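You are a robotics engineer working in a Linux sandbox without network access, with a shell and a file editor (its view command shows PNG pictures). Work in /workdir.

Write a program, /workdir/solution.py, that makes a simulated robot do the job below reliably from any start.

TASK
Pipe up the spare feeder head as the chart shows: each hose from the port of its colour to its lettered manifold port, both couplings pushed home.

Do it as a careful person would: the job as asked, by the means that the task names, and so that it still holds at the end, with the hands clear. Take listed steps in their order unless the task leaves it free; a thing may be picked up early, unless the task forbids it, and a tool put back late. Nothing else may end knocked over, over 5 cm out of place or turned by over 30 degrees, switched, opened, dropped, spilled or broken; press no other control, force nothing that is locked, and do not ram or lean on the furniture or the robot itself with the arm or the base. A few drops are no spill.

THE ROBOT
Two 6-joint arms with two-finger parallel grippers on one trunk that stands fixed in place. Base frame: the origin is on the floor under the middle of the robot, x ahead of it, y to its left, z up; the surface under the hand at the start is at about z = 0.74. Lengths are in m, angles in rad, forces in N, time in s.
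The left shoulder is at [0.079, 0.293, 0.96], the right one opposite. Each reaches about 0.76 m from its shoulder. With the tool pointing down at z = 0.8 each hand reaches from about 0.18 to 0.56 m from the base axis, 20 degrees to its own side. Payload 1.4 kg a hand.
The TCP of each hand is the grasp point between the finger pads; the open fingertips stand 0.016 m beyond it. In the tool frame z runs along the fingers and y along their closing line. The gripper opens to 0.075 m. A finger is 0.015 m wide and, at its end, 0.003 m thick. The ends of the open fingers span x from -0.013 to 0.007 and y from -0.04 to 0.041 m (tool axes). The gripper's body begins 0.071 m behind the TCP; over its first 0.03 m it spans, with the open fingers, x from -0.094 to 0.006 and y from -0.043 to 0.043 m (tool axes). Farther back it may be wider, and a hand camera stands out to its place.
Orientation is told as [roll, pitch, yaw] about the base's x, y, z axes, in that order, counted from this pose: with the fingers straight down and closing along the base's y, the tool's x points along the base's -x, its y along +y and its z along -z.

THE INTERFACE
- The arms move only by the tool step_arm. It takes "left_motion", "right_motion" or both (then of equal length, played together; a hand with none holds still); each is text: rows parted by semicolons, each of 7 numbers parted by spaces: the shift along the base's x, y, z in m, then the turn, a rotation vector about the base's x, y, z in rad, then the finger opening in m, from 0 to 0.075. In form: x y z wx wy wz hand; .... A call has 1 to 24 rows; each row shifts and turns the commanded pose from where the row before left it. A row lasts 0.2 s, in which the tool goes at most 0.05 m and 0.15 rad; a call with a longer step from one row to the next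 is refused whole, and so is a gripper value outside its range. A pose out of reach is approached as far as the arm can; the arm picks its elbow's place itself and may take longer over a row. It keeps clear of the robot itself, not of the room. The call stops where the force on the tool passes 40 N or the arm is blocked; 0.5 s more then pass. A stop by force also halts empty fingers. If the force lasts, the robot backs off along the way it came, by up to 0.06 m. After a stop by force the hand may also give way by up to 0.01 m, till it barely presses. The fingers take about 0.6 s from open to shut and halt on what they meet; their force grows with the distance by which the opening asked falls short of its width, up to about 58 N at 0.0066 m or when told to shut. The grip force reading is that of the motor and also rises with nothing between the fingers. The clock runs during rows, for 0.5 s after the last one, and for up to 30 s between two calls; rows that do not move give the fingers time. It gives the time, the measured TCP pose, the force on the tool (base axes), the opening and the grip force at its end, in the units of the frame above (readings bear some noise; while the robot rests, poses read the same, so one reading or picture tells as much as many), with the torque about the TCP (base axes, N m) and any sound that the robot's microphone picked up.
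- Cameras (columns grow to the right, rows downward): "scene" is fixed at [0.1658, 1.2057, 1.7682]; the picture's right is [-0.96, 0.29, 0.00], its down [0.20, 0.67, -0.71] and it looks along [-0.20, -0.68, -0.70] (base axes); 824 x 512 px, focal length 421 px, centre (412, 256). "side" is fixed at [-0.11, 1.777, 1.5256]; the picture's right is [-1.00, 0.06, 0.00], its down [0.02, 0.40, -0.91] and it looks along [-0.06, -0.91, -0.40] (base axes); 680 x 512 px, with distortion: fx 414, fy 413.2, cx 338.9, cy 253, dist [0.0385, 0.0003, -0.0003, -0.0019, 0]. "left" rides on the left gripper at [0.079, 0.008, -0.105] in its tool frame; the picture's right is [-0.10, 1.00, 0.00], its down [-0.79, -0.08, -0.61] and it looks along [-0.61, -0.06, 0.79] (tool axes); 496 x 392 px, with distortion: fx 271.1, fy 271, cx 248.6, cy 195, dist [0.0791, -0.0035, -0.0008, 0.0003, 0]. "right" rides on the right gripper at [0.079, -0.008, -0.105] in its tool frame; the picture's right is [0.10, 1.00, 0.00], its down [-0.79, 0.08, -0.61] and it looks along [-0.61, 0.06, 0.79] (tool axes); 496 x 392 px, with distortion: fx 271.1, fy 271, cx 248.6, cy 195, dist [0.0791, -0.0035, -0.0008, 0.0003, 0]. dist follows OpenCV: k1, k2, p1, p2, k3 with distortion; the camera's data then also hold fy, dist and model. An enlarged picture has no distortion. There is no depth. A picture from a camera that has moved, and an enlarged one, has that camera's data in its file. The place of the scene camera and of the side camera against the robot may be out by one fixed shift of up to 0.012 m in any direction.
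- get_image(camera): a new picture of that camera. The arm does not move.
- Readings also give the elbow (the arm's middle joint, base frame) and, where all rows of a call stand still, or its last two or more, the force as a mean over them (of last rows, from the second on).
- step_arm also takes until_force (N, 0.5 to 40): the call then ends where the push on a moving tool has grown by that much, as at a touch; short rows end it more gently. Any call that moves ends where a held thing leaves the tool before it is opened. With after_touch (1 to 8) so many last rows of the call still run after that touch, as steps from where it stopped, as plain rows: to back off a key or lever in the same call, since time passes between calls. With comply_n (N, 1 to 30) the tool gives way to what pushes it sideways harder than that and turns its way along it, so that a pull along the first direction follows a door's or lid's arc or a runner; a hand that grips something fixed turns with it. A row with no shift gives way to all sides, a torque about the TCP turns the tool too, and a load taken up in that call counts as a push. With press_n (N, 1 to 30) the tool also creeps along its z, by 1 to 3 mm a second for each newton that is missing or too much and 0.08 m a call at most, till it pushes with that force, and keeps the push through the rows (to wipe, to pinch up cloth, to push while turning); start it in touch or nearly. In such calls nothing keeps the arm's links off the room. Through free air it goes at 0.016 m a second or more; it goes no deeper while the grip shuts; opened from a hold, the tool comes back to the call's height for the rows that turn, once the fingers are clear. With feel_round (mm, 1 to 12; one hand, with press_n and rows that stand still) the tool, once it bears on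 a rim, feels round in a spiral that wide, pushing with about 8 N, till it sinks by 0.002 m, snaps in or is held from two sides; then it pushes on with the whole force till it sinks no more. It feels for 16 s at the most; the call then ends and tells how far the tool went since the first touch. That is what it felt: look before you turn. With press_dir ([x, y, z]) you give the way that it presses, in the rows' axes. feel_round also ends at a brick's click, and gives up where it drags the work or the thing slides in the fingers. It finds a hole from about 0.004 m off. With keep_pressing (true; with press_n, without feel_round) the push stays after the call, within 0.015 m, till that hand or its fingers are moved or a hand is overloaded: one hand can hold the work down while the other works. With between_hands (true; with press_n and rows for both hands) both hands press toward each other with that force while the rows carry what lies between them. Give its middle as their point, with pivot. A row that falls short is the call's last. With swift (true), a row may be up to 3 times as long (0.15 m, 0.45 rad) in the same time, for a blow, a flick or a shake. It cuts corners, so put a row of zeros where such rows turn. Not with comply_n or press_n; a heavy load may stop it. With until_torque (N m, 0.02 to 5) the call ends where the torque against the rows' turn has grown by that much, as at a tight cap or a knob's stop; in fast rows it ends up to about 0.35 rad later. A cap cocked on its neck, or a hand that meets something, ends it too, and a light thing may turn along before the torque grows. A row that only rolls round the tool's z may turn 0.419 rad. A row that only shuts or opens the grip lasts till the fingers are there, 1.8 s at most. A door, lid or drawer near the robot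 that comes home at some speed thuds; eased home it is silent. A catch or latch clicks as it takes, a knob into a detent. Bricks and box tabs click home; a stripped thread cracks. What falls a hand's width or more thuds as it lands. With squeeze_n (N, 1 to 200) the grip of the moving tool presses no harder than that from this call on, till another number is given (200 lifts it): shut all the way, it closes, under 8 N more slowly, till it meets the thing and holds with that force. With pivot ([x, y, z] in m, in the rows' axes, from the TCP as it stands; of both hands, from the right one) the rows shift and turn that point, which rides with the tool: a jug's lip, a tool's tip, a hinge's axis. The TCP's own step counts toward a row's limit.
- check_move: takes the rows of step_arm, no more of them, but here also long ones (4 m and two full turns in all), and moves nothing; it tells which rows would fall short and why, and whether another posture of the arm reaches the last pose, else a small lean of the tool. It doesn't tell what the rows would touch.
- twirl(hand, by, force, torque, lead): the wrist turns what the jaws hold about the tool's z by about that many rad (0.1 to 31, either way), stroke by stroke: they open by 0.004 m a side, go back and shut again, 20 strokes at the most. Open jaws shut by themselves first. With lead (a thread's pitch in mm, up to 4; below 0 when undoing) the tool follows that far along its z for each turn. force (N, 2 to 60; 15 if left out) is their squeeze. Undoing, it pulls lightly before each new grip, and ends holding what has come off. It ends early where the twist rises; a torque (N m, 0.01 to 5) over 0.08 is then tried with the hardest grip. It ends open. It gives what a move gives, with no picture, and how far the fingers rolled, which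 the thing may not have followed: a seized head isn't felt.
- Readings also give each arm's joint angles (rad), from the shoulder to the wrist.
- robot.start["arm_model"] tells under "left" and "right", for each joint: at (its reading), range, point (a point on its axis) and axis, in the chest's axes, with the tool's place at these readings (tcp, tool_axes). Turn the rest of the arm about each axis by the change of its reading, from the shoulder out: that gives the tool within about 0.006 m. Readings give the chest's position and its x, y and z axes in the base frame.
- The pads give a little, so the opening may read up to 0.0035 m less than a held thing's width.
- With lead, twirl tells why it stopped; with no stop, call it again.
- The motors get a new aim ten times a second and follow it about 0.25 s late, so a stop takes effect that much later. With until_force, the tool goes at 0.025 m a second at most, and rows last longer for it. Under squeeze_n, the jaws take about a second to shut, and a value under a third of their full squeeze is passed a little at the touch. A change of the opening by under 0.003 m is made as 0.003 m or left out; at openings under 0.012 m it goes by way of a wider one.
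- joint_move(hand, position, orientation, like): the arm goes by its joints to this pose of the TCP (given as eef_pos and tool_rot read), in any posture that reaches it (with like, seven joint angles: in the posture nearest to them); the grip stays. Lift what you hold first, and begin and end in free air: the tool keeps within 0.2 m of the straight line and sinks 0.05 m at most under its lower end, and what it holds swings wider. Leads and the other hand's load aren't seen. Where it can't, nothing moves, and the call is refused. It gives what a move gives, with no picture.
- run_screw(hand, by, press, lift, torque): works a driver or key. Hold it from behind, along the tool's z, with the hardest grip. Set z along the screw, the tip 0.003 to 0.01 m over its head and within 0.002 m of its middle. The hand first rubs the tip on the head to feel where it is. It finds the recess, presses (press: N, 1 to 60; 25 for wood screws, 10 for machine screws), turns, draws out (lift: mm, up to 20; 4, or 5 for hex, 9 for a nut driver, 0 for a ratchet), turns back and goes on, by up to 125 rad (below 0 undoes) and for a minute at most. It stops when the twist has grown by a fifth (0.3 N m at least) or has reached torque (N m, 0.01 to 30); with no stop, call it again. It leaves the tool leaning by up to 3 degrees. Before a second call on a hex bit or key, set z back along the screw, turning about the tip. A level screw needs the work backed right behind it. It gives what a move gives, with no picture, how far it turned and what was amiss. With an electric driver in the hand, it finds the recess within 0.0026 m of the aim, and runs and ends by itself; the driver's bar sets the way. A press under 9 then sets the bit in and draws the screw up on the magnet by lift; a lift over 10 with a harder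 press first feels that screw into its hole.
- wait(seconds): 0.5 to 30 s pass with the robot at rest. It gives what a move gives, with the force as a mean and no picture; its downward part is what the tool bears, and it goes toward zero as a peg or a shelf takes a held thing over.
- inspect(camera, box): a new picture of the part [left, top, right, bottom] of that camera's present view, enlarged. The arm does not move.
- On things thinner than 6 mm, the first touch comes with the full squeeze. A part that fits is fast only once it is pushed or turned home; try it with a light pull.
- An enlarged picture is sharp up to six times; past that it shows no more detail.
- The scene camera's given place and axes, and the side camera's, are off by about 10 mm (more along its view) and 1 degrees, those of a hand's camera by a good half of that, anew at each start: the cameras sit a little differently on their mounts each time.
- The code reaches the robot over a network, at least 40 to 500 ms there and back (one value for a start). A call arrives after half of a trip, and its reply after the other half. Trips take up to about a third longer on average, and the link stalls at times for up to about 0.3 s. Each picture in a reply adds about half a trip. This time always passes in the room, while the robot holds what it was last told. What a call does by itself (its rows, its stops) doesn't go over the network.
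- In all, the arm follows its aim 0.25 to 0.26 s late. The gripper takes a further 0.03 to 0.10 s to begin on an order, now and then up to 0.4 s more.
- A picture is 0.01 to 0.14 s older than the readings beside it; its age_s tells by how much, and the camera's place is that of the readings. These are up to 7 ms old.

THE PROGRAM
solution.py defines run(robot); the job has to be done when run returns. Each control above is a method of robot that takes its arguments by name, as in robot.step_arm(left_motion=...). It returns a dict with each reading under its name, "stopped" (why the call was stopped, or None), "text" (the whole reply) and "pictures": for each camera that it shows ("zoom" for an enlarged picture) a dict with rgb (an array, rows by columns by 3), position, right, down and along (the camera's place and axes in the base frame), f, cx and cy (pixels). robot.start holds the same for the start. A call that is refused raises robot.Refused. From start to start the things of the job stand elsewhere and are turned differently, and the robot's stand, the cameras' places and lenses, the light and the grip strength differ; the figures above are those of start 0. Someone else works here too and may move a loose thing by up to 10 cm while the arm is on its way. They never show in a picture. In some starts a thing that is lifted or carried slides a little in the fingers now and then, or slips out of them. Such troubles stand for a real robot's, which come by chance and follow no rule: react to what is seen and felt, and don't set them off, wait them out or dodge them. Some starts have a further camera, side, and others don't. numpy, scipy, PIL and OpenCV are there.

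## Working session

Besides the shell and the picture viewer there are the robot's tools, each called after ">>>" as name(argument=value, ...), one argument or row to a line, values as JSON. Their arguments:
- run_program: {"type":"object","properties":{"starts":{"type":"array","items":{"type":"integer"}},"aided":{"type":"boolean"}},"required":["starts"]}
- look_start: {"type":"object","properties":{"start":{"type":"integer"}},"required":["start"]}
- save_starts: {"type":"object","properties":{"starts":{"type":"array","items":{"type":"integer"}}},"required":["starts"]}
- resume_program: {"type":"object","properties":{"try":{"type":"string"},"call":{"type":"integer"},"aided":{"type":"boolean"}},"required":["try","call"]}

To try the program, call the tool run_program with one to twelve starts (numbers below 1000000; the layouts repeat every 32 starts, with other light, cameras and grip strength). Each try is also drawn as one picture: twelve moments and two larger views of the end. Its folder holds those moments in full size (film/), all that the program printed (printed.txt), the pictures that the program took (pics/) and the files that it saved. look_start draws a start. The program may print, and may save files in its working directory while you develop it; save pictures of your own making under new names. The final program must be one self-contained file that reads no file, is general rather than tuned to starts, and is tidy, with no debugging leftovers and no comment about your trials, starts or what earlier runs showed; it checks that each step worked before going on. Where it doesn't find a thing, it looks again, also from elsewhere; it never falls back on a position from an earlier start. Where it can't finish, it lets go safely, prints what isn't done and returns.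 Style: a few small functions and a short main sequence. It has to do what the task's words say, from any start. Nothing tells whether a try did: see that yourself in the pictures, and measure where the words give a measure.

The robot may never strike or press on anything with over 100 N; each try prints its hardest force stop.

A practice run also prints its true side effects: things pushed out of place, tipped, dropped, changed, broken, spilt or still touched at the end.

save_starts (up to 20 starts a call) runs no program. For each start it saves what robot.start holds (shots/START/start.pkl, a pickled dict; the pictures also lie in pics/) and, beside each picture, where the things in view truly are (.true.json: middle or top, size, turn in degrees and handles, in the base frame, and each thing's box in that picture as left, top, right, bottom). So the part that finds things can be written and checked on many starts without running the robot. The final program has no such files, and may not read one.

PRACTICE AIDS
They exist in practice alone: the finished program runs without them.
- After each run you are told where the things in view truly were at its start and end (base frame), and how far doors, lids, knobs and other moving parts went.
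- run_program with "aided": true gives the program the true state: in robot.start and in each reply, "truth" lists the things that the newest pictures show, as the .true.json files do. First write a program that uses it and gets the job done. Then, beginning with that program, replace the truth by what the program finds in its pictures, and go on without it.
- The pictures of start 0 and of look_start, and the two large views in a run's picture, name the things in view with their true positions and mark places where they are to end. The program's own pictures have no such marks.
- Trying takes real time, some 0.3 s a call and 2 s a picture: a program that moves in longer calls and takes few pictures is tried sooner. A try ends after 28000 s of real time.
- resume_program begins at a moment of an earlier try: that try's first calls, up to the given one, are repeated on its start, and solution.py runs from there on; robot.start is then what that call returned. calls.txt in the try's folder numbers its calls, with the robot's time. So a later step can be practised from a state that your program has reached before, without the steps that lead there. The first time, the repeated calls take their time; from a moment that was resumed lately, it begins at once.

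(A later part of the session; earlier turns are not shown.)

```bash
cd /workdir && cat src/p6_job.py
```

```text
# ---------------------------------------------------------------- handling a hose

STIFFNESS = np.array([300, 300, 300, 14, 14, 14])
FLEX = 0.00027


def give(arm, force, point):
    """The shift and turn of the aim that makes the soft joints press with this force at this point."""
    pose, pivots, axes = arm.chain(arm.joints)
    torques = (np.cross(point - pivots, force) * axes).sum(axis=1)
    return change(pose, arm.chain(arm.joints + torques / STIFFNESS)[0])


def push_home(arm, port, hold, force=0, most=30):
    """Push the held coupling, whose tip is at the port or in it, ever harder until it snaps in; then ease off."""
    def tip():
        return place(arm.pose @ np.linalg.inv(hold), AHEAD * STEM)

    def go(*aims):
        nonlocal aim
        rows = [row for old, new in zip((aim, *aims), aims) for row in rows_for(new - old, 0.012)]
        aim = aims[-1] if arm.play(rows) else change(start, arm.read)

    inward, start, aim = np.r_[port[:3, 0], 0, 0, 0], arm.read, np.zeros(6)
    first = depth = seen_from(port, tip())[0]
    lead, trim, snapped = 0.0, np.zeros(6), False
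    for _ in range(22):
        lead = max(lead, depth + 0.002 - first)
        trim[2] += 0.00025 * np.clip(arm.force[2], -4, 4)
        steady, peak = (lead * inward + trim + give(arm, push * inward[:3], tip()) for push in (min(force, 15), force))
        go(*([peak, peak + 0.001 * inward, peak + 0.002 * inward, steady] if force > 15 else [steady]))
        before, depth = depth, seen_from(port, tip())[0] - FLEX * min(force, 15)
        snapped = "snap" in str(arm.reply.get("heard"))
        dbg('push', force, 'tip', (seen_from(port, tip()) * 1000).round(1), 'depth %.1f' % (depth * 1000), arm.force, arm.reply['stopped'], snapped, tru())
        if snapped or force >= most or (force > 8 and depth < 0.001) or (force > 11 and depth < 0.003):
            break
        force += (depth - before < 0.0015) * (3 if force < 15 else 4)
    go((depth - first) * inward)
    dbg('eased', arm.force, tru())
    return snapped


def grip(arm, squeeze):
    """Shut the fingers; the width of what they hold."""
    arm.set_grip(0.0, squeeze_n=squeeze)
    return arm.width


def holds(arm):
    return arm.grip == 0 and arm.width > 0.002


def let_go(arm):
    arm.set_grip(max(arm.width + 0.016, 0.024))
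    arm.move(shifted(arm.pose, UP * 0.07), pace=0.025)


def feel_down(arm, tool):
    """Lower the open fingers from just over this pose till they touch; False if something keeps them well above it."""
    for _ in range(2):
        arm.play([np.r_[UP * -0.002, 0, 0, 0]] * 10, until_force=5)
        dbg('down', (change(tool, arm.pose) * [1000, 1000, 1000, 57, 57, 57]).round(1), arm.force, bool(arm.reply['stopped']))
        if change(tool, arm.pose)[2] < 0.004 + 0.009 * abs(tool[2, 1]):
            break
    # The lower finger of a leaning hand rises as it shuts, and the hand has to follow it down.
    if abs(tool[2, 1]) > 0.1:
        arm.play([np.r_[UP * -0.009 * abs(tool[2, 1]), 0, 0, 0]])
    return change(tool, arm.pose)[2] < 0.012


def pick(grasp):
    """Go down to the bench and take hold; False if the fingers find nothing or something else."""
    arm, tool = grasp.arm, grasp.tool
    squeeze, least, most = (200, 0.013, 0.019) if grasp.site.behind < BODY else (40, 0.002, 0.009)
    if (arm.travel(shifted(tool, UP * 0.1), shifted(tool, UP * 0.03)) and arm.move(shifted(tool, UP * 0.01), pace=0.01)
            and feel_down(arm, tool) and least < grip(arm, squeeze) < most):
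        return True
    dbg('bad width', arm.width, arm.reply['stopped'])
    let_go(arm)
    return False


def carry_hose(grasp, coupling, spread, *then):
    """Lift a loose hose till all of it hangs free, bring it down toward this pose of its coupling, and go on through others."""
    arm, start, stops = grasp.arm, grasp.arm.pose, descent(grasp, coupling, spread)
    height = max(0.56 - 0.8 * grasp.site.behind, 0.37)
    ascent = [aloft(arm, start[:3, 3], part * height, start[:3, :3]) for part in (0.3, 0.5, 0.75, 1)]
    over = aloft(arm, stops[0][:3, 3], height, stops[0][:3, :3])
    return (arm.move(shifted(start, UP * 0.04), *arm.route(*ascent, over), pace=0.03)
            and arm.move(*arm.route(*stops), *then, pace=0.025))


def carry_end(bench, arm, goal):
    """Carry the loose end of a plugged hose over the others to this pose of the tool."""
    rise = 0.06 if seen_from(bench.head, arm.pose[:3, 3])[0] < -0.03 else 0.13
    return arm.move(shifted(arm.pose, UP * rise), *arm.route(shifted(goal, UP * 0.03 - AHEAD * 0.015)), goal, pace=0.02)


def hold_in_picture(shot):
    """The tool's pose in the held coupling's frame; None if the coupling doesn't sit fit for plugging."""
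    guesses = [shot.tool @ np.linalg.inv(frame(HOLD[:3, 3] + UP * rise, about(LEFT, pitch) @ HOLD[:3, :3]))
               @ frame(axes=about(AHEAD, roll))
               for rise, pitch in ((-0.002, 0), (0.003, 0), (-0.005, -12)) for roll in (0, -9, 9, -18, 18)]
    coupling, fit = max((fit_edges(shot, guess, HELD_EDGES, [3, 0.7, 2, 3, 4, 1]) for guess in guesses), key=lambda f: f[1])
    hold = np.linalg.inv(coupling) @ shot.tool
    hold = frame(axes=turn(-AHEAD * change(HOLD, hold)[3])) @ hold
    x, _, z, _, pitch, _ = change(HOLD, hold)
    dbg('sight', 'fit %.2f' % fit, 'hold', (change(HOLD, np.linalg.inv(coupling) @ shot.tool) * [1000, 1000, 1000, 57, 57, 57]).round(1))
    return hold if fit > 0.5 and -0.01 < x < 0.007 and z < 0.007 and -0.3 < pitch < 0.16 else None


def before(port, gap, hold=HOLD, rise=0.0):
    """The tool's pose when the held coupling's shoulder is this far from the port."""
    return port @ frame([-gap, 0, rise]) @ hold


def insert(arm, port):
    """Line the held coupling up with the port in front of it and push it home."""
    hold = HOLD
    for rise in (0.001, 0.0025, -0.0005, 0.001, 0.004, -0.002):
        if not arm.move(before(port, 0.046, hold), pace=0.008) or arm.width < 0.012:
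            return False
        shot = arm.zoom(place(port, -AHEAD * 0.05), 66)
        hold = hold_in_picture(shot)
        if hold is None:
            return False
        seen, fit = fit_edges(shot, port, PORT_EDGES, [0, 2, 2, 0, 0, 0])
        aim = seen if fit > 0.6 else port
        arm.move(before(aim, STEM + 0.008, hold, rise), pace=0.008)
        arm.move(before(aim, STEM + 0.003, hold, rise), pace=0.003)
        dbg('at', 'ring %.2f' % fit, (change(port, seen)[:3] * 1000).round(1), (seen_from(aim, place(arm.pose @ np.linalg.inv(hold), AHEAD * STEM)) * 1000).round(1), tip_truth(port))
        if push_home(arm, aim, hold):
            return True
        arm.move(before(port, 0.06, hold), pace=0.008)
    return False


def take_plugged(arm, port):
    """Take hold of the coupling in this port; False if there is none."""
    tool = before(port, 0.004)
    arm.grip = 0.032
    arm.travel(shifted(tool, UP * 0.07), shifted(tool, UP * 0.02))
    arm.move(tool, pace=0.008)
    dbg('regrip', tip_truth(port), arm.reply['stopped'])
    return grip(arm, 200) > 0.012


# ---------------------------------------------------------------- the job

class Job:
    """The hoses are piped from the middle outward, so that each loose end comes to lie clear of the plugged hoses."""
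    # Places to look at, in the head's frame.
    SURVEY = [(0.14, -0.37), (-0.06, -0.37), (-0.11, -0.16), (-0.11, 0.08), (0.16, 0), (0.14, 0.34), (-0.04, 0.36)]

    def __init__(self, arms):
        self.arms, self.plugger = arms, arms[0]
        self.pairs, self.expected, self.failed, self.tried = {}, {}, [], []

    def prepare(self):
        """Calibrate on the head, look over the bench, and read the chart and the ports' colours."""
        calibration = Calibration(self.arms)
        for arm in self.arms:
            calibration.sight_fingertips(self.use(arm))
            if arm is self.plugger:
                calibration.find_head(arm)
            calibration.sight_ports(arm)
        self.head, self.bench = calibration.head, Bench(calibration.head)
        self.ports = self.head @ frame(np.outer(PORT_Y, LEFT))
        self.places = place(self.head, [(x, y, -PORT_HEIGHT) for x, y in self.SURVEY])
        for point in self.places:
            self.overlook(point)
        lettered, coloured = read_chart(self.use(self.plugger), self.head), calibration.coloured_ports()
        middles = {colour: PORT_Y[[lettered[colour], coloured[colour]]].mean() for colour in lettered}
        centre = min(middles.values(), key=abs)
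        order = sorted(middles, key=lambda colour: (middles[colour] < centre, abs(middles[colour] - centre)))
        self.pairs = {colour: sorted((lettered[colour], coloured[colour])) for colour in order}

    def use(self, arm):
        """Get the other arm out of this one's way."""
        self.arms[arm is self.arms[0]].park()
        return arm

    def overlook(self, point):
        far = seen_from(self.head, point)[1] < -0.27 and np.linalg.norm((point - self.plugger.points[0])[:2]) > 0.57
        arm = self.use(self.arms[int(far)])
        yaw = 0.6 * heading(point - arm.points[0])
        poses = np.array([view_of(point, distance, yaw, tilt) for tilt in (0, 8, 16, 24, 32) for distance in (0.36, 0.32, 0.28)])
        arm.grip = min(arm.grip, 0.024)
        arm.travel(poses[arm.reaches(poses).argmax()])
        self.bench.see(arm.look())

    def grasp_in_view(self, colour, sides, anchored):
        bulk = self.bench.POINTS[self.bench.strands(colour) > 0.5]
        sites = [site for end in self.bench.ends(colour) for site in sites_of(end, curl(end, bulk))
                 if site.behind < NEAR_END or not anchored]
        grasp = best_grasp(self.bench, self.arms, sites, sides, self.failed)
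        if not anchored and (grasp is None or grasp.cost > 2.3):
            sites += [site for end in self.bench.stretches(colour) for site in sites_of(end, curl(end, bulk))
                      if site.behind > NEAR_END]
            grasp = best_grasp(self.bench, self.arms, sites, sides, self.failed)
        return grasp

    def find(self, colour, sides, anchored):
        """The best grasp on what is loose of this hose: looks where it should be, then elsewhere."""
        point = self.expected.pop(colour) if colour in self.expected else self.bench.where(colour)
        others = sorted(self.places, key=lambda other: np.linalg.norm(other - point))
        for point in [point, *others[:2 if anchored else None]]:
            self.overlook(point)
            grasp = self.grasp_in_view(colour, sides, anchored)
            dbg('find', colour, sides, self.bench.shot.arm.side, point, desc(grasp), tru(colour))
            if grasp:
                return grasp
        return None

    def take(self, colour, grasp, sides):
        """Look at the site from just over it, choose the grasp anew from there, and take hold."""
        arm, site = self.use(grasp.arm), grasp.site
        arm.grip = radius_and_opening(site)[1]
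        arm.travel(frame(site.pose[:3, 3], grasp.tool[:3, :3]) @ frame([0, 0, -0.12]))
        self.bench.see(arm.look())
        if site.behind < BODY:
            poses = [grip_site(end.coupling, site.side).pose for end in self.bench.ends(colour, 4.0)]
            poses = [pose for pose in poses if np.linalg.norm(change(pose, site.pose) * [1, 1, 1, 0, 0, 0.03]) < 0.03]
        else:
            poses = self.bench.hose_near(colour, site.pose)
        grasp = best_grasp(self.bench, [arm], [site._replace(pose=pose) for pose in poses[:1]], sides)
        dbg('close', desc(grasp))
        if grasp is None or not pick(grasp):
            self.failed.append(site.pose[:3, 3])
            return None
        dbg('picked', arm.width, tru(colour))
        self.bench.forget(colour)
        self.failed = []
        return grasp

    def plug(self, index):
        if not insert(self.plugger, self.ports[index]):
            return False
        let_go(self.plugger)
        self.bench.plugged.add(index)
        return True

    def release(self, colour, grasp, arrived):
        """Let go of a hose; if it is still held after a move that was stopped, first put it back."""
        arm = grasp.arm
        if holds(arm) and not arrived:
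            arm.travel(shifted(grasp.tool, UP * 0.005))
        dbg('set down', arrived, arm.width, str(arm.reply['stopped'])[:100], tru(colour))
        self.expected[colour] = np.r_[arm.pose[:2, 3], BENCH]
        let_go(arm)

    def transfer(self, colour, grasp, sides):
        """Lay the held hose where an end of one of these sides can be taken for plugging."""
        spot, wanted = spot_for_hose(self.bench, grasp, self.plugger, sides, self.tried)
        self.tried.append(spot[:3, 3])
        arrived = holds(grasp.arm) and carry_hose(grasp, spot, 0.5, shifted(spot @ hold_of(grasp), UP * 0.005))
        self.release(colour, grasp, arrived)
        if arrived:
            self.expected[colour] = place(wanted, -AHEAD * 0.04)

    def landings(self, colour):
        """The landings for the ends that are good to begin with; the right end (1) goes to the right port."""
        options = {side: landing(self.bench, self.ports[index], side, self.tried)
                   for side, index in zip((-1, 1), self.pairs[colour])}
        least = min(cost for cost, _, _ in options.values())
        dbg('landings', {side: (round(float(o[0]), 2), float(o[1])) for side, o in options.items()})
        return {side: option for side, option in options.items() if option[0] < least + 0.1 + 0.02 * len(self.tried)}

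    def first_end(self, colour):
        """Plug in one end of a loose hose, or lay the hose where that can be done. False if it isn't to be had."""
        landings = self.landings(colour)
        grasp = self.find(colour, list(landings), False)
        if grasp is None:
            return False
        grasp = self.take(colour, grasp, list(landings))
        if grasp and grasp.plugs:
            index, (_, spread, spot) = self.pairs[colour][int(grasp.site.side > 0)], landings[grasp.site.side]
            self.tried.append(spot[:3, 3])
            dbg('spread', spread, spot[:2, 3])
            if carry_hose(grasp, self.ports[index], spread, before(self.ports[index], 0.06)) and self.plug(index):
                self.expected[colour] = place(spot, -AHEAD * 0.03)
                return True
        if grasp:
            self.transfer(colour, grasp, list(landings))
        return True

    def second_end(self, colour, first, second):
        """Plug in the loose end of a hose, or lay it where that can be done. False if it isn't to be had."""
        grasp = self.find(colour, [-1, 1], True)
        if grasp is None:
            return False
        self.expected[colour] = grasp.site.pose[:3, 3]
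        grasp = self.take(colour, grasp, [-1, 1])
        if grasp is None or grasp.plugs and carry_end(self.bench, grasp.arm, before(self.ports[second], 0.06)) and self.plug(second):
            return True
        spot = spot_for_end(self.bench, grasp, self.plugger, self.ports[first], np.sign(first - second), self.tried)
        self.tried.append(spot[:3, 3])
        goal = grasp.arm.nearest(shifted(spot @ hold_of(grasp), UP * 0.005))
        self.release(colour, grasp, holds(grasp.arm) and carry_end(self.bench, grasp.arm, goal))
        return True

    def start_over(self, colour, first, second):
        """Draw the plugged end out again, and lay the hose down afresh."""
        arm, port = self.use(self.plugger), self.ports[first]
        site = grip_site(port @ frame([-0.06, 0, HALF_WIDTH - PORT_HEIGHT]), np.sign(first - second))
        if take_plugged(arm, port):
            arm.move(before(port, 0.06), pace=0.004)
        dbg('unplugged', arm.width, arm.reply.get('heard'), arm.reply['stopped'])
        self.bench.plugged.discard(first)
        self.bench.forget(colour)
        self.transfer(colour, Grasp(0, arm, site, site.pose @ tool_on(HALF_WIDTH), False), list(self.landings(colour)))

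    def connect(self, colour):
        """Go on with a hose until both its ends are in, it can't be had, or the attempts are used up."""
        self.failed, self.tried, relaid = [], [], 0
        for _ in range(14):
            first, second = sorted(self.pairs[colour], key=lambda index: index not in self.bench.plugged)
            if second in self.bench.plugged:
                return
            if first not in self.bench.plugged:
                relaid = 0
                if not self.first_end(colour):
                    return
            elif relaid < 5 and self.second_end(colour, first, second):
                relaid += 1
            else:
                self.start_over(colour, first, second)

    def secure(self):
        """Push every coupling once more, as work on the other hoses may have drawn it out."""
        arm = self.use(self.plugger)
        for index in sorted(self.bench.plugged):
            if take_plugged(arm, self.ports[index]):
                push_home(arm, self.ports[index], HOLD, 24, 24)
            else:
                self.bench.plugged.discard(index)
            let_go(arm)
            dbg('secured', index, index in self.bench.plugged, tip_truth(self.ports[index]))

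    def undone(self):
        """The colours of the hoses that aren't in at both ends."""
        return [colour for colour in [*HUES, "white"] if colour not in self.pairs or set(self.pairs[colour]) - self.bench.plugged]


def withdraw(arm):
    """Lower and let go of anything that is still held, and move the hand clear."""
    if holds(arm):
        arm.play([np.r_[UP * -0.01, 0, 0, 0]] * int((arm.pose[2, 3] - BENCH) / 0.01), until_force=10)
        let_go(arm)
    arm.park()


def run(robot):
    job = Job([Arm(robot, "left"), Arm(robot, "right")])
    _LAST['job'] = job
    try:
        job.prepare()
        for _ in range(3):
            for colour in job.pairs:
                job.connect(colour)
            job.secure()
            if not job.undone():
                break
    except (Failure, robot.Refused) as trouble:
        print("Stopped:", trouble)
    for arm in job.arms:
        withdraw(arm)
    print("Not done: the hoses " + ", ".join(job.undone()) if job.undone() else "All five hoses are piped up.")
```

```bash
cd /workdir && cat src/p5_grasp.py
```

```text
# ---------------------------------------------------------------- where and how to take hold

# A place to take hold of: its pose, with x toward the coupling's tip; how far behind the shoulder it is; the side to
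# which the hose curls behind it (1 is left); and the coupling's pose in its frame.
Site = namedtuple("Site", "pose behind side coupling")
Grasp = namedtuple("Grasp", "cost arm site tool plugs")
GRIP_BEHIND, PLUG_TILT, NEAR_END, LEG = 0.0245, 30, 0.08, 0.2


def curl(end, bulk):
    """The side to which a hose curls behind this end; bulk holds the points where its colour shows."""
    yaws = np.unwrap(np.radians(heading(end.hose[4:] - end.hose[:-4])))
    if abs(yaws[-1] - yaws[0]) > 1.5:
        return np.sign(yaws[0] - yaws[-1])
    x, y, _ = seen_from(end.coupling, bulk).T
    return 1 if y[(abs(x + 0.12) < 0.15) & (abs(y) < 0.2)].sum() > 0 else -1


def grip_site(coupling, side):
    """The site on a coupling's body, far enough back for the fingers to stay clear of the port."""
    ahead = frame(AHEAD * (GRIP_BEHIND + 0.004))
    return Site(coupling @ np.linalg.inv(ahead), GRIP_BEHIND, side, ahead)


def sites_of(end, side):
    """Sites on an end's coupling and along its hose."""
    sites = [grip_site(end.coupling, side)]
    for i in range(3, min(len(end.hose) - 2, 40), 3):
        pose = frame(end.hose[i], about(UP, heading(end.hose[i - 2] - end.hose[i + 2])))
        behind = BODY + FERRULE + 0.006 * i
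        straight = frame([behind, 0, HALF_WIDTH - HOSE_RADIUS])
        sites.append(Site(pose, behind, side, straight if behind < LEG else np.linalg.inv(pose) @ end.coupling))
    return sites


def radius_and_opening(site):
    return (HALF_WIDTH, 0.034) if site.behind < BODY else (HOSE_RADIUS, 0.024)


def tool_on(radius, yaw=0, tilt=PLUG_TILT, lean=0):
    """The tool's pose in a site's frame, with the lowest corner of the shut fingertips on the bench."""
    depth = (radius - (radius + 0.003) * abs(np.sin(np.radians(lean)))) / np.cos(np.radians(lean))
    return (frame(axes=about(AHEAD, lean)) @ frame(-np.multiply.outer(depth, UP), hand_axes(yaw, tilt))
            @ frame([-0.0065, 0, -0.015]))


HOLD = frame(-AHEAD * GRIP_BEHIND) @ tool_on(HALF_WIDTH)


def hold_of(grasp):
    """The tool's pose in the coupling's frame."""
    return np.linalg.inv(grasp.site.pose @ grasp.site.coupling) @ grasp.tool


def hand_points(width):
    """Points on the fingers, the gripper's body and the camera, in tool axes."""
    tips, roots = np.split(finger_corners(width), 2, axis=1)
    return np.vstack([np.linspace(tips, roots, 8).reshape(-1, 3),
                      combinations(np.linspace(-0.094, 0.006, 5), np.linspace(-0.06, 0.06, 6), [-0.06, -0.1]),
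                      CAMERA + combinations(*[[-0.025, 0, 0.025]] * 3)])


def off_head(bench, points):
    """How far these points are from the head and the couplings in it."""
    local = seen_from(bench.head, points)
    return np.min([np.maximum(low - local, local - high).max(axis=-1) for low, high in bench.boxes], axis=0)


def clearance(bench, tools, width):
    """How far the hand stays from the head and from tall things, at each of these poses."""
    points = place(tools, hand_points(width))
    floor = np.where(bench.at(bench.tall, points) > 0.5, 0.085, np.where(hand_points(width)[:, 2] < -0.05, 0.012, -1))
    return np.minimum(off_head(bench, points), points[..., 2] - BENCH - floor).min(axis=-1)


def clutter_beside(bench, site):
    """How much lies where the fingers come down on both sides of a site; a hose across it counts about 1."""
    radius, width = radius_and_opening(site)
    sides = np.outer([-1, 1], np.linspace(radius + 0.005, width / 2 + 0.004, 4)).ravel()
    beside = combinations(np.arange(-0.008, 5 * radius, 0.003), sides, [0])
    return min(bench.at(bench.clutter, place(site.pose, beside)).sum() / 20, 1.5)


def best_grasp(bench, arms, sites, sides, failed=()):
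    """The grasp that leaves the least to do; best of all is one with which the left arm can plug an end of these sides."""
    grasps = []
    for site in sites:
        radius, width = radius_and_opening(site)
        backward, skew, tilt, lean = combinations([0, 1], [0] if site.behind < BODY else [-20, 0, 20],
                                                  [0, 15, PLUG_TILT, 38], [-24, -12, 0, 12, 24]).T
        tools = site.pose @ tool_on(radius, 180 * backward + skew, tilt, lean)
        room = clearance(bench, tools, width)
        costs = (1.2 * clutter_beside(bench, site) + 0.001 * lean ** 2 + 0.01 * abs(skew) + 0.003 * abs(tilt - PLUG_TILT)
                 + 0.5 * backward * (site.behind < LEG) + 0.6 * np.clip(1 - room / 0.012, 0, 1)
                 + 0.8 * repeats(site.pose[:3, 3], failed, 0.025))
        detour = 1 + max(0.3 * (site.side not in sides), min(7 * (site.behind - NEAR_END), 0.7))
        fit_to_plug = (site.behind < BODY and site.side in sides) & (backward == 0) & (tilt == PLUG_TILT) & (abs(lean) < 20)
        for arm in arms:
            plugs = fit_to_plug & (arm.side == "left")
            grasps += [Grasp(costs[i] + detour * (not plugs[i]) + 0.1 * (arm.side == "right"), arm, site, tools[i], plugs[i])
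                       for i in np.flatnonzero((room > 0.002) & arm.reaches(shifted(tools, UP * -0.008)))]
    return min(grasps, key=lambda grasp: grasp.cost, default=None)


# ---------------------------------------------------------------- where and how to lay a hose down

def along_hose(site, near, far):
    """A value between the one for a hold near the coupling and the one for a hold on the bend."""
    part = np.clip((site.behind - 0.06) / 0.16, 0, 1)
    return (1 - part) * np.array(near) + part * np.array(far)


def aloft(arm, point, height, axes):
    """A pose at this height over a point, with these axes or with the fingers raised as far as that takes."""
    outward = hand_axes(heading(point - arm.points[0]), 0)
    poses = frame([*point[:2], BENCH + height], np.vstack([axes @ about(-LEFT, np.arange(0, 50, 15)),
                                                           outward @ about(-LEFT, np.arange(45, 91, 15))]))
    return poses[np.r_[arm.reaches(poses[:-1]), True].argmax()]


def descent(grasp, coupling, spread):
    """Poses that bring the held end down to this pose so that the hanging end lands well to the side of it."""
    site, tool = grasp.site, coupling @ hold_of(grasp)
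    # Ahead of the last pose and aside of it, height, and how far the fingers are raised and turned outward.
    near = [(0.085, 0.14 + 0.1 * spread, 0.44, 36, 25 * spread),
            (0.035 - 0.06 * spread, 0.08 + 0.12 * spread, 0.28, 20, 25 * spread),
            (-0.015 - 0.025 * spread, 0.02 * spread, 0.07, 0, 0)]
    far = [(0.2, 0.02, 0.3, 0, 0), (0.1, 0.01, 0.17, 0, 0), (0.02, 0, 0.05, 0, 0)]
    return [aloft(grasp.arm, tool[:3, 3] + coupling[:3, :3] @ [x, site.side * y, 0], height,
                  about(UP, site.side * yaw) @ tool[:3, :3] @ about(-LEFT, rise))
            for x, y, height, rise, yaw in along_hose(site, near, far)]


def taken_round(bench, couplings, margin):
    """How far the place of each of these couplings is taken, with this margin all round."""
    patch = combinations(np.linspace(-0.035 - margin, 0.015 + margin, 9), np.linspace(-margin, margin, 9), [0])
    points = place(couplings, patch)
    return (bench.at(bench.taken(), points) + (off_head(bench, points) < 0.005) + (points[..., 0] < 0.26)).mean(axis=-1)


def repeats(points, tried, within):
    """How many of the tried points lie near each of these."""
    return sum(np.linalg.norm(points - point, axis=-1) < within for point in tried)


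def landing(bench, port, side, tried):
    """Where the other end of a hose should land as one end goes to this port: a cost, the spread, and the pose."""
    spreads = np.array([0.5, 0.75, 1.0])
    offsets = np.c_[-0.06 - 0.04 * spreads, side * (0.125 + 0.075 * spreads), np.full(3, HALF_WIDTH - PORT_HEIGHT)]
    spots = port @ frame(offsets, about(UP, side * 45))
    costs = taken_round(bench, spots, 0.04) + 0.1 * abs(spreads - 0.8) + 0.08 * repeats(spots[:, :3, 3], tried, 0.01)
    return costs.min(), spreads[costs.argmin()], spots[costs.argmin()]


def spot_costs(bench, grasp, plugger, spots, wanted, tried):
    """How ill suited these spots are for the held end, if the plugging arm is then to take an end at the wanted poses."""
    tools = spots @ hold_of(grasp)
    awkward = sum(~plugger.reaches(wanted @ frame(AHEAD * 0.01, about(UP, yaw)) @ HOLD) for yaw in (-25, 0, 25))
    return (4 * taken_round(bench, wanted, 0.035) + taken_round(bench, spots, 0.02) + 0.4 * awkward
            + 0.5 * (clearance(bench, wanted @ HOLD, 0.034) < 0.015)
            + 3 * (clearance(bench, tools, 0.034) < 0.01) + 3 * ~grasp.arm.reaches(tools)
            + 0.4 * repeats(spots[:, :3, 3], tried, 0.045))


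def spots_on_bench(head, xs, ys, yaws):
    """Poses of a lying coupling, given in the head's frame."""
    x, y, z, yaw = combinations(xs, ys, [HALF_WIDTH - PORT_HEIGHT], yaws).T
    return head @ frame(np.c_[x, y, z], about(UP, yaw))


def spot_for_hose(bench, grasp, plugger, sides, tried):
    """Where to lay the held end of a loose hose, and where the end to be plugged first will then lie."""
    site = grasp.site
    spots = spots_on_bench(bench.head, np.arange(-0.14, 0.08, 0.03), np.arange(-0.44, 0.3, 0.03), np.arange(-75, 76, 15))
    aside, yaw = site.side * along_hose(site, [0.15, 35], [0.04, 0])
    other = spots @ frame([-0.01, aside, 0], about(UP, yaw))
    wanted = spots if site.side in sides else other
    covered = place(spots, combinations(np.linspace(-0.2, 0.03, 16), np.linspace(-0.15, 1.15, 10) * aside, [0]))
    astray = ((off_head(bench, covered) < 0.005) | (bench.at(bench.tall, covered) > 0.5) | (covered[..., 0] < 0.22)
              | (seen_from(bench.head, covered)[..., 1] > 0.36))
    costs = (spot_costs(bench, grasp, plugger, spots, wanted, tried) + 6 * astray.mean(axis=1)
             + bench.at(bench.clutter, covered).mean(axis=1) + 2 * (other[:, 0, 3] < 0.3) + 0.002 * abs(heading(wanted[..., 0])))
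    dbg('spot', seen_from(bench.head, spots[costs.argmin(), :3, 3]).round(2), heading(spots[costs.argmin(), :, 0]).round(), costs.min().round(2))
    return spots[costs.argmin()], wanted[costs.argmin()]


def spot_for_end(bench, grasp, plugger, port, side, tried):
    """Where to lay the held end of a hose, to this side of the port that its other end is in."""
    spots = spots_on_bench(port, np.arange(-0.16, -0.04, 0.02), side * np.arange(0.06, 0.23, 0.02), np.arange(-75, 76, 15))
    turned = abs(heading(spots[..., 0]) - 200 * seen_from(port, spots[:, :3, 3])[:, 1])
    costs = spot_costs(bench, grasp, plugger, spots, spots, tried) + 0.005 * turned
    dbg('spot', seen_from(bench.head, spots[costs.argmin(), :3, 3]).round(2), heading(spots[costs.argmin(), :, 0]).round(), costs.min().round(2))
    return spots[costs.argmin()]
```

```bash
cd /workdir && cat src/p4_see.py && cat src/p3_fit.py && cat src/dev.py
```

```text
# ---------------------------------------------------------------- what lies on the bench

# A loose end of a hose: the coupling's pose, and points 6 mm apart along the hose from there.
End = namedtuple("End", "coupling hose")

# Points round the middle of a lying coupling in mm, and how much its colour counts at them.
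FLANKS = combinations([-9, -3, 3, 9], [-5.5, 5.5], [0])
SURROUND = [(combinations([-12, -4, 4, 12], [-15, 15], [0]), -0.4), (combinations([28, 33], [-5, 0, 5], [0]), -0.5),
            (combinations([-28, -33], [-8, 8], [0]), -0.5), (combinations([-29, -33, -37], [0], [0]), 0.3)]


def fill_hull(image, points, value):
    cv2.fillConvexPoly(image, cv2.convexHull(np.int32(np.rint(np.clip(points, -9999, 9999)))), value)


class Bench:
    """The bench from above, each part as it was last seen."""
    STEP, CORNER = 0.0015, np.array([0.14, -0.50])
    POINTS = grid(np.arange(0.14, 0.82, STEP), np.arange(-0.50, 0.82, STEP)) + UP * (BENCH + 0.006)

    def __init__(self, head):
        self.head, self.plugged = head, set()
        self.image, self.known = np.ones(self.POINTS.shape, np.float32), np.zeros(self.POINTS.shape[:2], bool)

    @property
    def boxes(self):
        return [*HEAD_BOXES, *(PLUGGED_BOX + LEFT * PORT_Y[index] for index in self.plugged)]

    def cells(self, points):
        return ((np.asarray(points)[..., :2] - self.CORNER) / self.STEP)[..., ::-1]

    def at(self, layer, points):
        cells = self.cells(points)
        return map_coordinates(layer, [cells[..., 1], cells[..., 0]], order=1)

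    def visible(self, shot):
        """Where the picture shows the bench steeply enough, past the fingers and the head."""
        free = np.ones(shot.rgb.shape[:2], np.float32)
        for finger in finger_corners(shot.width):
            fill_hull(free, shot.pixels(place(shot.tool, finger)), 0)
        free[int(shot.pixels(place(shot.tool, [0.007, 0, -0.058]))[1]):] = 0
        seen = (shot.sample(self.POINTS, cv2.erode(free, np.ones((9, 9)))) > 0.99) & (unit(shot.eye - self.POINTS)[..., 2] > 0.5)
        seen = np.uint8(seen)
        for box in self.boxes:
            corners = place(self.head, combinations(*box.T))
            stretch = (shot.eye[2] - self.POINTS[0, 0, 2]) / np.maximum(shot.eye[2] - corners[:, 2:], 0.01)
            fill_hull(seen, self.cells(shot.eye + (corners - shot.eye) * stretch), 0)
        return cv2.erode(seen, np.ones((5, 5))) > 0

    def see(self, shot):
        self.shot, self.seen = shot, self.visible(shot)
        self.image[self.seen] = (shot.sample(self.POINTS) / bench_colour(shot))[self.seen]
        self.known |= self.seen
        self.sort_out()

    def sort_out(self):
        """Tell the bare bench from small things on it and from large ones, which may be tall."""
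        light, chroma = light_and_chroma(self.image)
        self.ground = cv2.medianBlur(np.uint8(np.clip(light * 100, 1, 255)), 41) / np.float32(100)
        solid = (light > 1.27) | (light < 0.6) | (abs(chroma) > 0.35)
        crowded = cv2.blur(np.float32(solid), (35, 35)) > 0.12 + 0.6 * cv2.blur(np.float32(self.known), (35, 35))
        large = cv2.dilate(cv2.erode(np.uint8(crowded & self.known), np.ones((7, 7))), np.ones((25, 25)))
        self.open = cv2.dilate(large, np.ones((9, 9))) == 0
        self.tall = np.float32(large * (self.POINTS[..., 0] > 0.28))
        self.clutter = np.float32((light > 1.3 * self.ground) | (light < 0.6) | (abs(chroma) > 0.33))

    def taken(self):
        """Where not to lay anything: on other things, before the plugged ports, and on what hasn't been seen."""
        x, y, _ = np.moveaxis(seen_from(self.head, self.POINTS), -1, 0)
        plugged = PORT_Y[list(self.plugged)]
        piped = (abs(x + 0.08) < 0.08) & (y > min(plugged, default=1) - 0.005) & (y < max(plugged, default=-1) + 0.005)
        return cv2.blur(np.float32(self.clutter + self.tall + 0.2 * piped + 0.05 * ~self.known), (7, 7))

    def layer(self, colour):
        return share(colour, self.image, self.ground) * self.open

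    def strands(self, colour):
        """The layer of a colour without patches that are too wide for a hose."""
        layer = self.layer(colour)
        return layer * (cv2.dilate(cv2.erode(layer, np.uint8(disc(6.5))), np.uint8(disc(10))) < 0.4)

    def forget(self, colour):
        self.image[cv2.dilate(self.layer(colour), np.ones((7, 7))) > 0.3] = 1
        self.sort_out()

    def where(self, colour):
        """The place round which most of this colour was seen."""
        amount = cv2.GaussianBlur(np.float32(self.strands(colour) > 0.5), (0, 0), 50, borderType=cv2.BORDER_CONSTANT)
        return self.POINTS[np.unravel_index(amount.argmax(), amount.shape)]

    def likeness(self, layer, middles):
        """How much it looks as if a coupling lay with its middle at each of these poses."""
        flanks = self.at(layer, place(middles, FLANKS / 1000)).reshape(-1, 4, 2).min(axis=2).mean(axis=1)
        return flanks + sum(weight * self.at(layer, place(middles, points / 1000)).mean(axis=1) for points, weight in SURROUND)

    def ends(self, colour):
        """The loose ends of this colour that show clearly in the latest picture."""
        layer, strands, found = self.layer(colour), self.strands(colour), []
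        thick = cv2.erode(cv2.morphologyEx(layer * self.seen, cv2.MORPH_CLOSE, np.uint8(disc(3.5))), np.uint8(disc(3.5)))
        tries = combinations(*[np.arange(-0.012, 0.013, 0.002)] * 2, [0], np.arange(0, 360, 10))
        while thick.max() > 0.5:
            row, col = np.unravel_index(thick.argmax(), thick.shape)
            cv2.circle(thick, (int(col), int(row)), 10, 0, -1)
            poses = frame(self.POINTS[row, col] + tries[:, :3], about(UP, tries[:, 3]))
            scores = self.likeness(layer, poses)
            if scores.max() > 0.7:
                pose = poses[scores.argmax()] @ frame([BODY / 2, 0, BENCH + HALF_WIDTH - self.POINTS[0, 0, 2]])
                pose, fit = self.refine(colour, pose)
                options = [End(way, self.follow(strands, way)) for way in (pose, pose @ frame(-AHEAD * BODY, about(UP, 180)))]
                end = max(options, key=lambda option: self.at(layer, option.hose[:8]).sum())
                dbg('cand', colour, end.coupling[:2, 3], heading(end.coupling[:, 0]).round(), scores.max().round(2), fit.round(2), [len(o.hose) for o in options])
                clarity = scores.max() + 5 * fit + 0.02 * min(len(end.hose), 15)
                if len(end.hose) > 4 and clarity > 4.5:
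                    found.append((clarity, end))
        ends = []
        for _, end in sorted(found, key=lambda entry: -entry[0]):
            if all(np.linalg.norm(middle(end.coupling) - middle(other.coupling)) > 0.016 for other in ends):
                ends.append(end)
        return ends

    def stretches(self, colour):
        """A long stretch of this hose, as an end from each side, for when its couplings don't show."""
        layer = self.strands(colour)
        lines = cv2.blur(layer, (3, 3)) * self.seen * cv2.GaussianBlur(layer, (0, 0), 25) * (cv2.blur(layer, (11, 11)) < 0.55)
        seeds = frame(self.POINTS[np.unravel_index(lines.argmax(), lines.shape)], about(UP, np.arange(0, 180, 10)))
        seed = seeds[self.at(layer, place(seeds, np.outer(np.linspace(-0.015, 0.015, 11), AHEAD))).sum(axis=1).argmax()]
        ahead = frame([BODY + FERRULE, 0, BENCH + HALF_WIDTH - seed[2, 3]])
        one, other = (self.follow(layer, seed @ frame(axes=about(UP, way)) @ ahead) for way in (0, 180))
        hose = np.vstack([one[::-1], other[1:]])
        if len(hose) < 25 or self.at(layer, hose).mean() < 0.6:
            return []
        return [End(frame(way[0], about(UP, heading(way[0] - way[6]))), way[6:]) for way in (hose, hose[::-1])]

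    def coupling_near(self, colour, coupling):
        """Where the coupling that was expected at this pose lies in the latest picture; nothing if it isn't there."""
        tries = combinations(*[np.arange(-0.024, 0.025, 0.002)] * 2, [0], np.arange(-30, 31, 10))
        poses = coupling @ frame(tries[:, :3] - AHEAD * BODY / 2, about(UP, tries[:, 3]))
        scores = self.likeness(self.layer(colour) * self.seen, poses) - np.linalg.norm(tries * [8, 8, 0, 0.005], axis=1)
        pose, fit = max((self.refine(colour, poses[scores.argmax()] @ frame(AHEAD * (BODY / 2 + x))) for x in (-0.007, 0, 0.007)),
                        key=lambda found: found[1])
        dbg('near', scores.max().round(2), fit.round(2), (change(coupling, pose) * [1000, 1000, 0, 0, 0, 57])[[0, 1, 5]].round())
        return [pose] if scores.max() > 0.3 and fit > 0.35 else []

    def hose_near(self, colour, site):
        """Where the hose that was expected at this site lies in the latest picture; nothing if it isn't there."""
        layer = self.strands(colour) * self.seen
        aside, yaw = combinations(np.arange(-0.025, 0.026, 0.001), np.arange(-40, 41, 5)).T
        poses = site @ frame(aside[:, None] * LEFT, about(UP, yaw))
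        across = self.at(layer, place(poses, combinations([-12, -6, 0, 6, 12], [-9, -3, 0, 3, 9], [0]) / 1000))
        scores = across.reshape(-1, 5, 5).mean(axis=1) @ [-0.3, 0.3, 0.4, 0.3, -0.3] - 5 * abs(aside)
        return [poses[scores.argmax()]] if scores.max() > 0.35 else []

    def refine(self, colour, coupling):
        image = 6 * share(colour, self.shot.rgb / bench_colour(self.shot), self.at(self.ground, middle(coupling)[None])[0])
        centred = frame(AHEAD * BODY / 2)
        edges = place(centred, outline(self.shot, coupling))
        pose, fit = fit_edges(self.shot, coupling @ np.linalg.inv(centred), edges, [3, 2, 0, 0, 0, 6], image)
        return pose @ centred, fit

    def follow(self, layer, coupling):
        """Points 6 mm apart along the hose that leaves this coupling."""
        paths = place(coupling, [[[-BODY - FERRULE, 0, HOSE_RADIUS - HALF_WIDTH]]])
        yaws, scores, bends = heading(-coupling[None, :, 0]), np.zeros(1), np.arange(-36, 37, 3)
        best_score, best = 0, paths[0]
        while paths.shape[1] < HOSE_LENGTH / 0.006 and scores[0] > best_score - 2:
            yaws = yaws[:, None] + bends
            steps = paths[:, -1:] + 0.006 * about(UP, yaws) @ AHEAD
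            scores = scores[:, None] + self.at(layer, steps) - 0.3 - (bends / 52) ** 2
            kept = np.unravel_index(np.argsort(-scores, axis=None)[:60], scores.shape)
            paths, yaws, scores = np.hstack([paths[kept[0]], steps[kept][:, None]]), yaws[kept], scores[kept]
            if scores[0] > best_score:
                best_score, best = scores[0], paths[0]
        return best


def middle(coupling):
    return place(coupling, -AHEAD * BODY / 2)


# ---------------------------------------------------------------- shapes, and fitting them to pictures

# A coupling's frame has its origin in the shoulder that meets the port, and x along the stem.
STEM, BODY, FERRULE, HALF_WIDTH = 0.014, 0.028, 0.008, 0.008
HOSE_LENGTH, HOSE_RADIUS = 0.43, 0.0033
FRONT = about(AHEAD, np.arange(22.5, 360, 45)) @ LEFT * HALF_WIDTH / 0.924
REAR = FRONT - AHEAD * BODY

# Boxes in the head's frame: the base plate, the port blocks, and the gauge and nozzles on them.
HEAD_BOXES = np.array([[[-0.006, -0.255, -0.04], [0.07, 0.21, -0.032]], [[0, -0.25, -0.04], [0.05, 0.205, 0.026]],
                       [[0.04, -0.021, -0.04], [0.066, 0.021, 0.053]]]
                      + [[[0.02, y - 0.014, -0.04], [0.06, y + 0.014, 0.053]] for y in PORT_Y[COLOURED]])
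PLUGGED_BOX = np.array([[-0.05, -0.01, -0.01], [0, 0.01, 0.01]])


def finger_corners(width):
    """The corners of each finger at this opening, in tool axes."""
    side = np.array([[x, width / 2 + y, z] for x, thick, z in (
        (0.007, 0.003, 0.015), (-0.005, 0.003, 0.015), (0.007, 0.028, -0.058), (-0.086, 0.028, -0.058)) for y in (0, thick)])
    return np.array([side, side * [1, -1, 1]])


def pieces(corners, parts):
    """A line through these corners, cut into short pieces: (start, end) for each."""
    corners = np.asarray(corners, float)
    steps = np.linspace(0, len(corners) - 1, (len(corners) - 1) * parts + 1)
    points = np.transpose([np.interp(steps, np.arange(len(corners)), column) for column in corners.T])
    return np.stack([points[:-1], points[1:]], axis=1)


def arc(x, radius, half_angle, count):
    """Pieces of a circle round the x axis, to both sides of its top."""
    return pieces(AHEAD * x + about(AHEAD, np.linspace(-half_angle, half_angle, count + 1)) @ UP * radius, 1)


HELD_EDGES = np.concatenate([pieces(FRONT[:4], 4), pieces(REAR[:4], 4), pieces(REAR[4:6], 3), pieces(REAR[6:], 3),
                             pieces([FRONT[1], REAR[1]], 3), pieces([FRONT[2], REAR[2]], 3),
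                             arc(-BODY, 0.0055, 80, 6), arc(-BODY - FERRULE, 0.0045, 100, 8)])
PORT_EDGES = np.concatenate([arc(0, 0.0075, 150, 16), arc(0, 0.0044, 180, 16)])


def outline(shot, coupling):
    """The edges of a coupling's body that stand out against what is behind it."""
    corners = np.vstack([FRONT, REAR])
    hull = cv2.convexHull(np.float32(shot.pixels(place(coupling, corners))), returnPoints=False).ravel()
    return np.concatenate([pieces(ends, 1 + int(np.linalg.norm(ends[1] - ends[0]) / 0.005))
                           for ends in corners[np.c_[hull, np.roll(hull, 1)]]])


def fit_edges(shot, pose, edges, spread, image=None):
    """Shift and turn a pose, by about spread (mm, degrees), till its edges lie on the picture's; and how well they do."""
    image = np.sqrt(shot.rgb) if image is None else image
    spread = np.r_[np.divide(spread[:3], 1000), np.radians(spread[3:])] + 1e-7
    random, reach, total = np.random.default_rng(0), 90, np.zeros(6)
    for scale in (1.0, 0.25):
        def middles(six):
            return shot.pixels(place(pose @ nudge(total + six), edges.mean(axis=1)))
        ends = shot.pixels(place(pose @ nudge(total), edges))
        normals = unit(ends[:, 1] - ends[:, 0] + 1e-9)[:, ::-1] * [1, -1]
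        slopes = np.array([((middles(1e-4 * step) - middles(0 * step)) * normals).sum(axis=1) / 1e-4 for step in np.eye(6)])
        across = np.arange(-reach, reach + 1)[:, None] * normals[:, None]
        profiles = np.mean([cv2.remap(image, np.float32(across + (ends[:, :1] * (1 - t) + ends[:, 1:] * t)), None,
                                      cv2.INTER_LINEAR, borderMode=cv2.BORDER_REPLICATE)
                            for t in np.linspace(0.1, 0.9, 7)], axis=0).reshape(len(edges), 2 * reach + 1, -1)
        contrast = np.linalg.norm(gaussian_filter1d(profiles, 1.3, axis=1, order=1), axis=2)
        contrast = contrast / (contrast + 0.25)
        tries = random.normal(size=(8000, 6)) * spread * scale
        for blur in np.geomspace(3 * scale + 0.5, 0.5, 12):
            at = np.clip(tries @ slopes + reach, 0, 2 * reach) + np.arange(len(edges)) * (2 * reach + 1)
            flat = gaussian_filter1d(contrast, blur, axis=1).ravel()
            fits = np.interp(at, np.arange(len(flat)), flat).mean(axis=1)
            order = np.argsort(0.002 * (((total + tries) / spread) ** 2).sum(axis=1) - fits)
            best, fit = tries[order[0]], fits[order[0]]
            one, two, three = tries[order[random.integers(60, size=(3, 800))]]
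            tries = np.vstack([tries[order[:60]], one + 0.5 * (two - three)])
        total = total + best
    return pose @ nudge(total), fit



# ================= DEV ONLY
import pickle as _pk, time as _tm, traceback as _tb, os as _os
np.set_printoptions(precision=4, suppress=True, linewidth=200)
_LOG = []
_CAP = 700
_LAST = {}
def dbg(*a):
    with open('dbg.txt', 'a') as f: print('[%d]' % len(_LOG), *a, file=f)
def _unpack(y):
    x = dict(y); x['pictures'] = {c: {**p, 'rgb': cv2.imdecode(np.frombuffer(p['png'], np.uint8), 1)} for c, p in y.get('pictures', {}).items()}
    return x
def _pack(x):
    y = dict(x); y['pictures'] = {c: {**{a: b for a, b in p.items() if a != 'rgb'}, 'png': cv2.imencode('.png', np.ascontiguousarray(p['rgb']))[1].tobytes()} for c, p in x.get('pictures', {}).items()}
    return y
class _Rec:
    def __init__(s, r):
        s._r = r; s.start = r.start; s.Refused = r.Refused; s.old = []
        if r.start.get('time', 1) > 0.01:
            for line in open('/workdir/replay.txt'):
                name, n = line.split()
                st, L = _pk.load(open('/workdir/runs/%s/log.pkl' % name, 'rb'))
                if abs(next(e[2]['time'] for e in L[int(n) - 1::-1] if 'time' in e[2]) - r.start['time']) < 0.3: break
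            s.start = _unpack(st); s.old = L[:int(n)]
            dbg('replay', name, n, r.start.get('time'), s.old[-1][2].get('time'))
        _LAST.update(s.start)
    def __getattr__(s, n):
        def call(**k):
            if len(_LOG) >= _CAP: raise RuntimeError('dev cap')
            if len(_LOG) < len(s.old):
                e = s.old[len(_LOG)]
                if e[0] != n: raise RuntimeError('replay diverged at %d: %s vs %s' % (len(_LOG) + 1, e[0], n))
                if e[1] != k: dbg('replay args differ')
                _LOG.append(e); x = _unpack(e[2])
            else:
                x = getattr(s._r, n)(**k); _LOG.append((n, k, _pack(x)))
            _LAST.update(x); return x
        return call
_run = run
def run(robot):
    r = _Rec(robot); t = _tm.time(); c = _tm.process_time()
    try: _run(r)
    except BaseException: dbg(_tb.format_exc()); print(_tb.format_exc()[-60:])
    finally:
        _pk.dump((_pack(r.start), _LOG), open('log.pkl', 'wb'))
        dbg('real %.0f cpu %.0f' % (_tm.time() - t, _tm.process_time() - c))
def desc(g):
    if g is None: return None
    l = np.linalg.inv(g.site.pose) @ g.tool
    return '%s c%.2f s%.3f %s h%.0f z%s side%+.0f %s' % (g.arm.side[0].upper(), g.cost, g.site.behind, g.site.pose[:2, 3].round(3), heading(g.site.pose[:, 0]), l[:2, 2].round(1), g.site.side, 'PLUG' if g.plugs else '')
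def tru(colour=None):
    T = [t for t in _LAST.get('truth') or [] if 'coupling' in t['name'] and colour and colour in t['name']]
    return ' '.join('(%.3f %.3f %.0f h%.0f t%.0f)' % (*t['centre'][:2], t['centre'][2] * 1000 - 740, (t['yaw'] + 270) % 360 - 180, t['tilt']) for t in T)
def tip_truth(port):
    p = port[:3, 3]
    T = [t for t in _LAST.get('truth') or [] if 'coupling' in t['name'] and t['centre'][2] > 0.77 and abs(t['centre'][1] - p[1]) < 0.022]
    return ' '.join('(%.3f %.3f %.3f h%.0f t%.0f)' % (*t['centre'], (t['yaw'] + 270) % 360 - 180, t['tilt']) for t in T)
```

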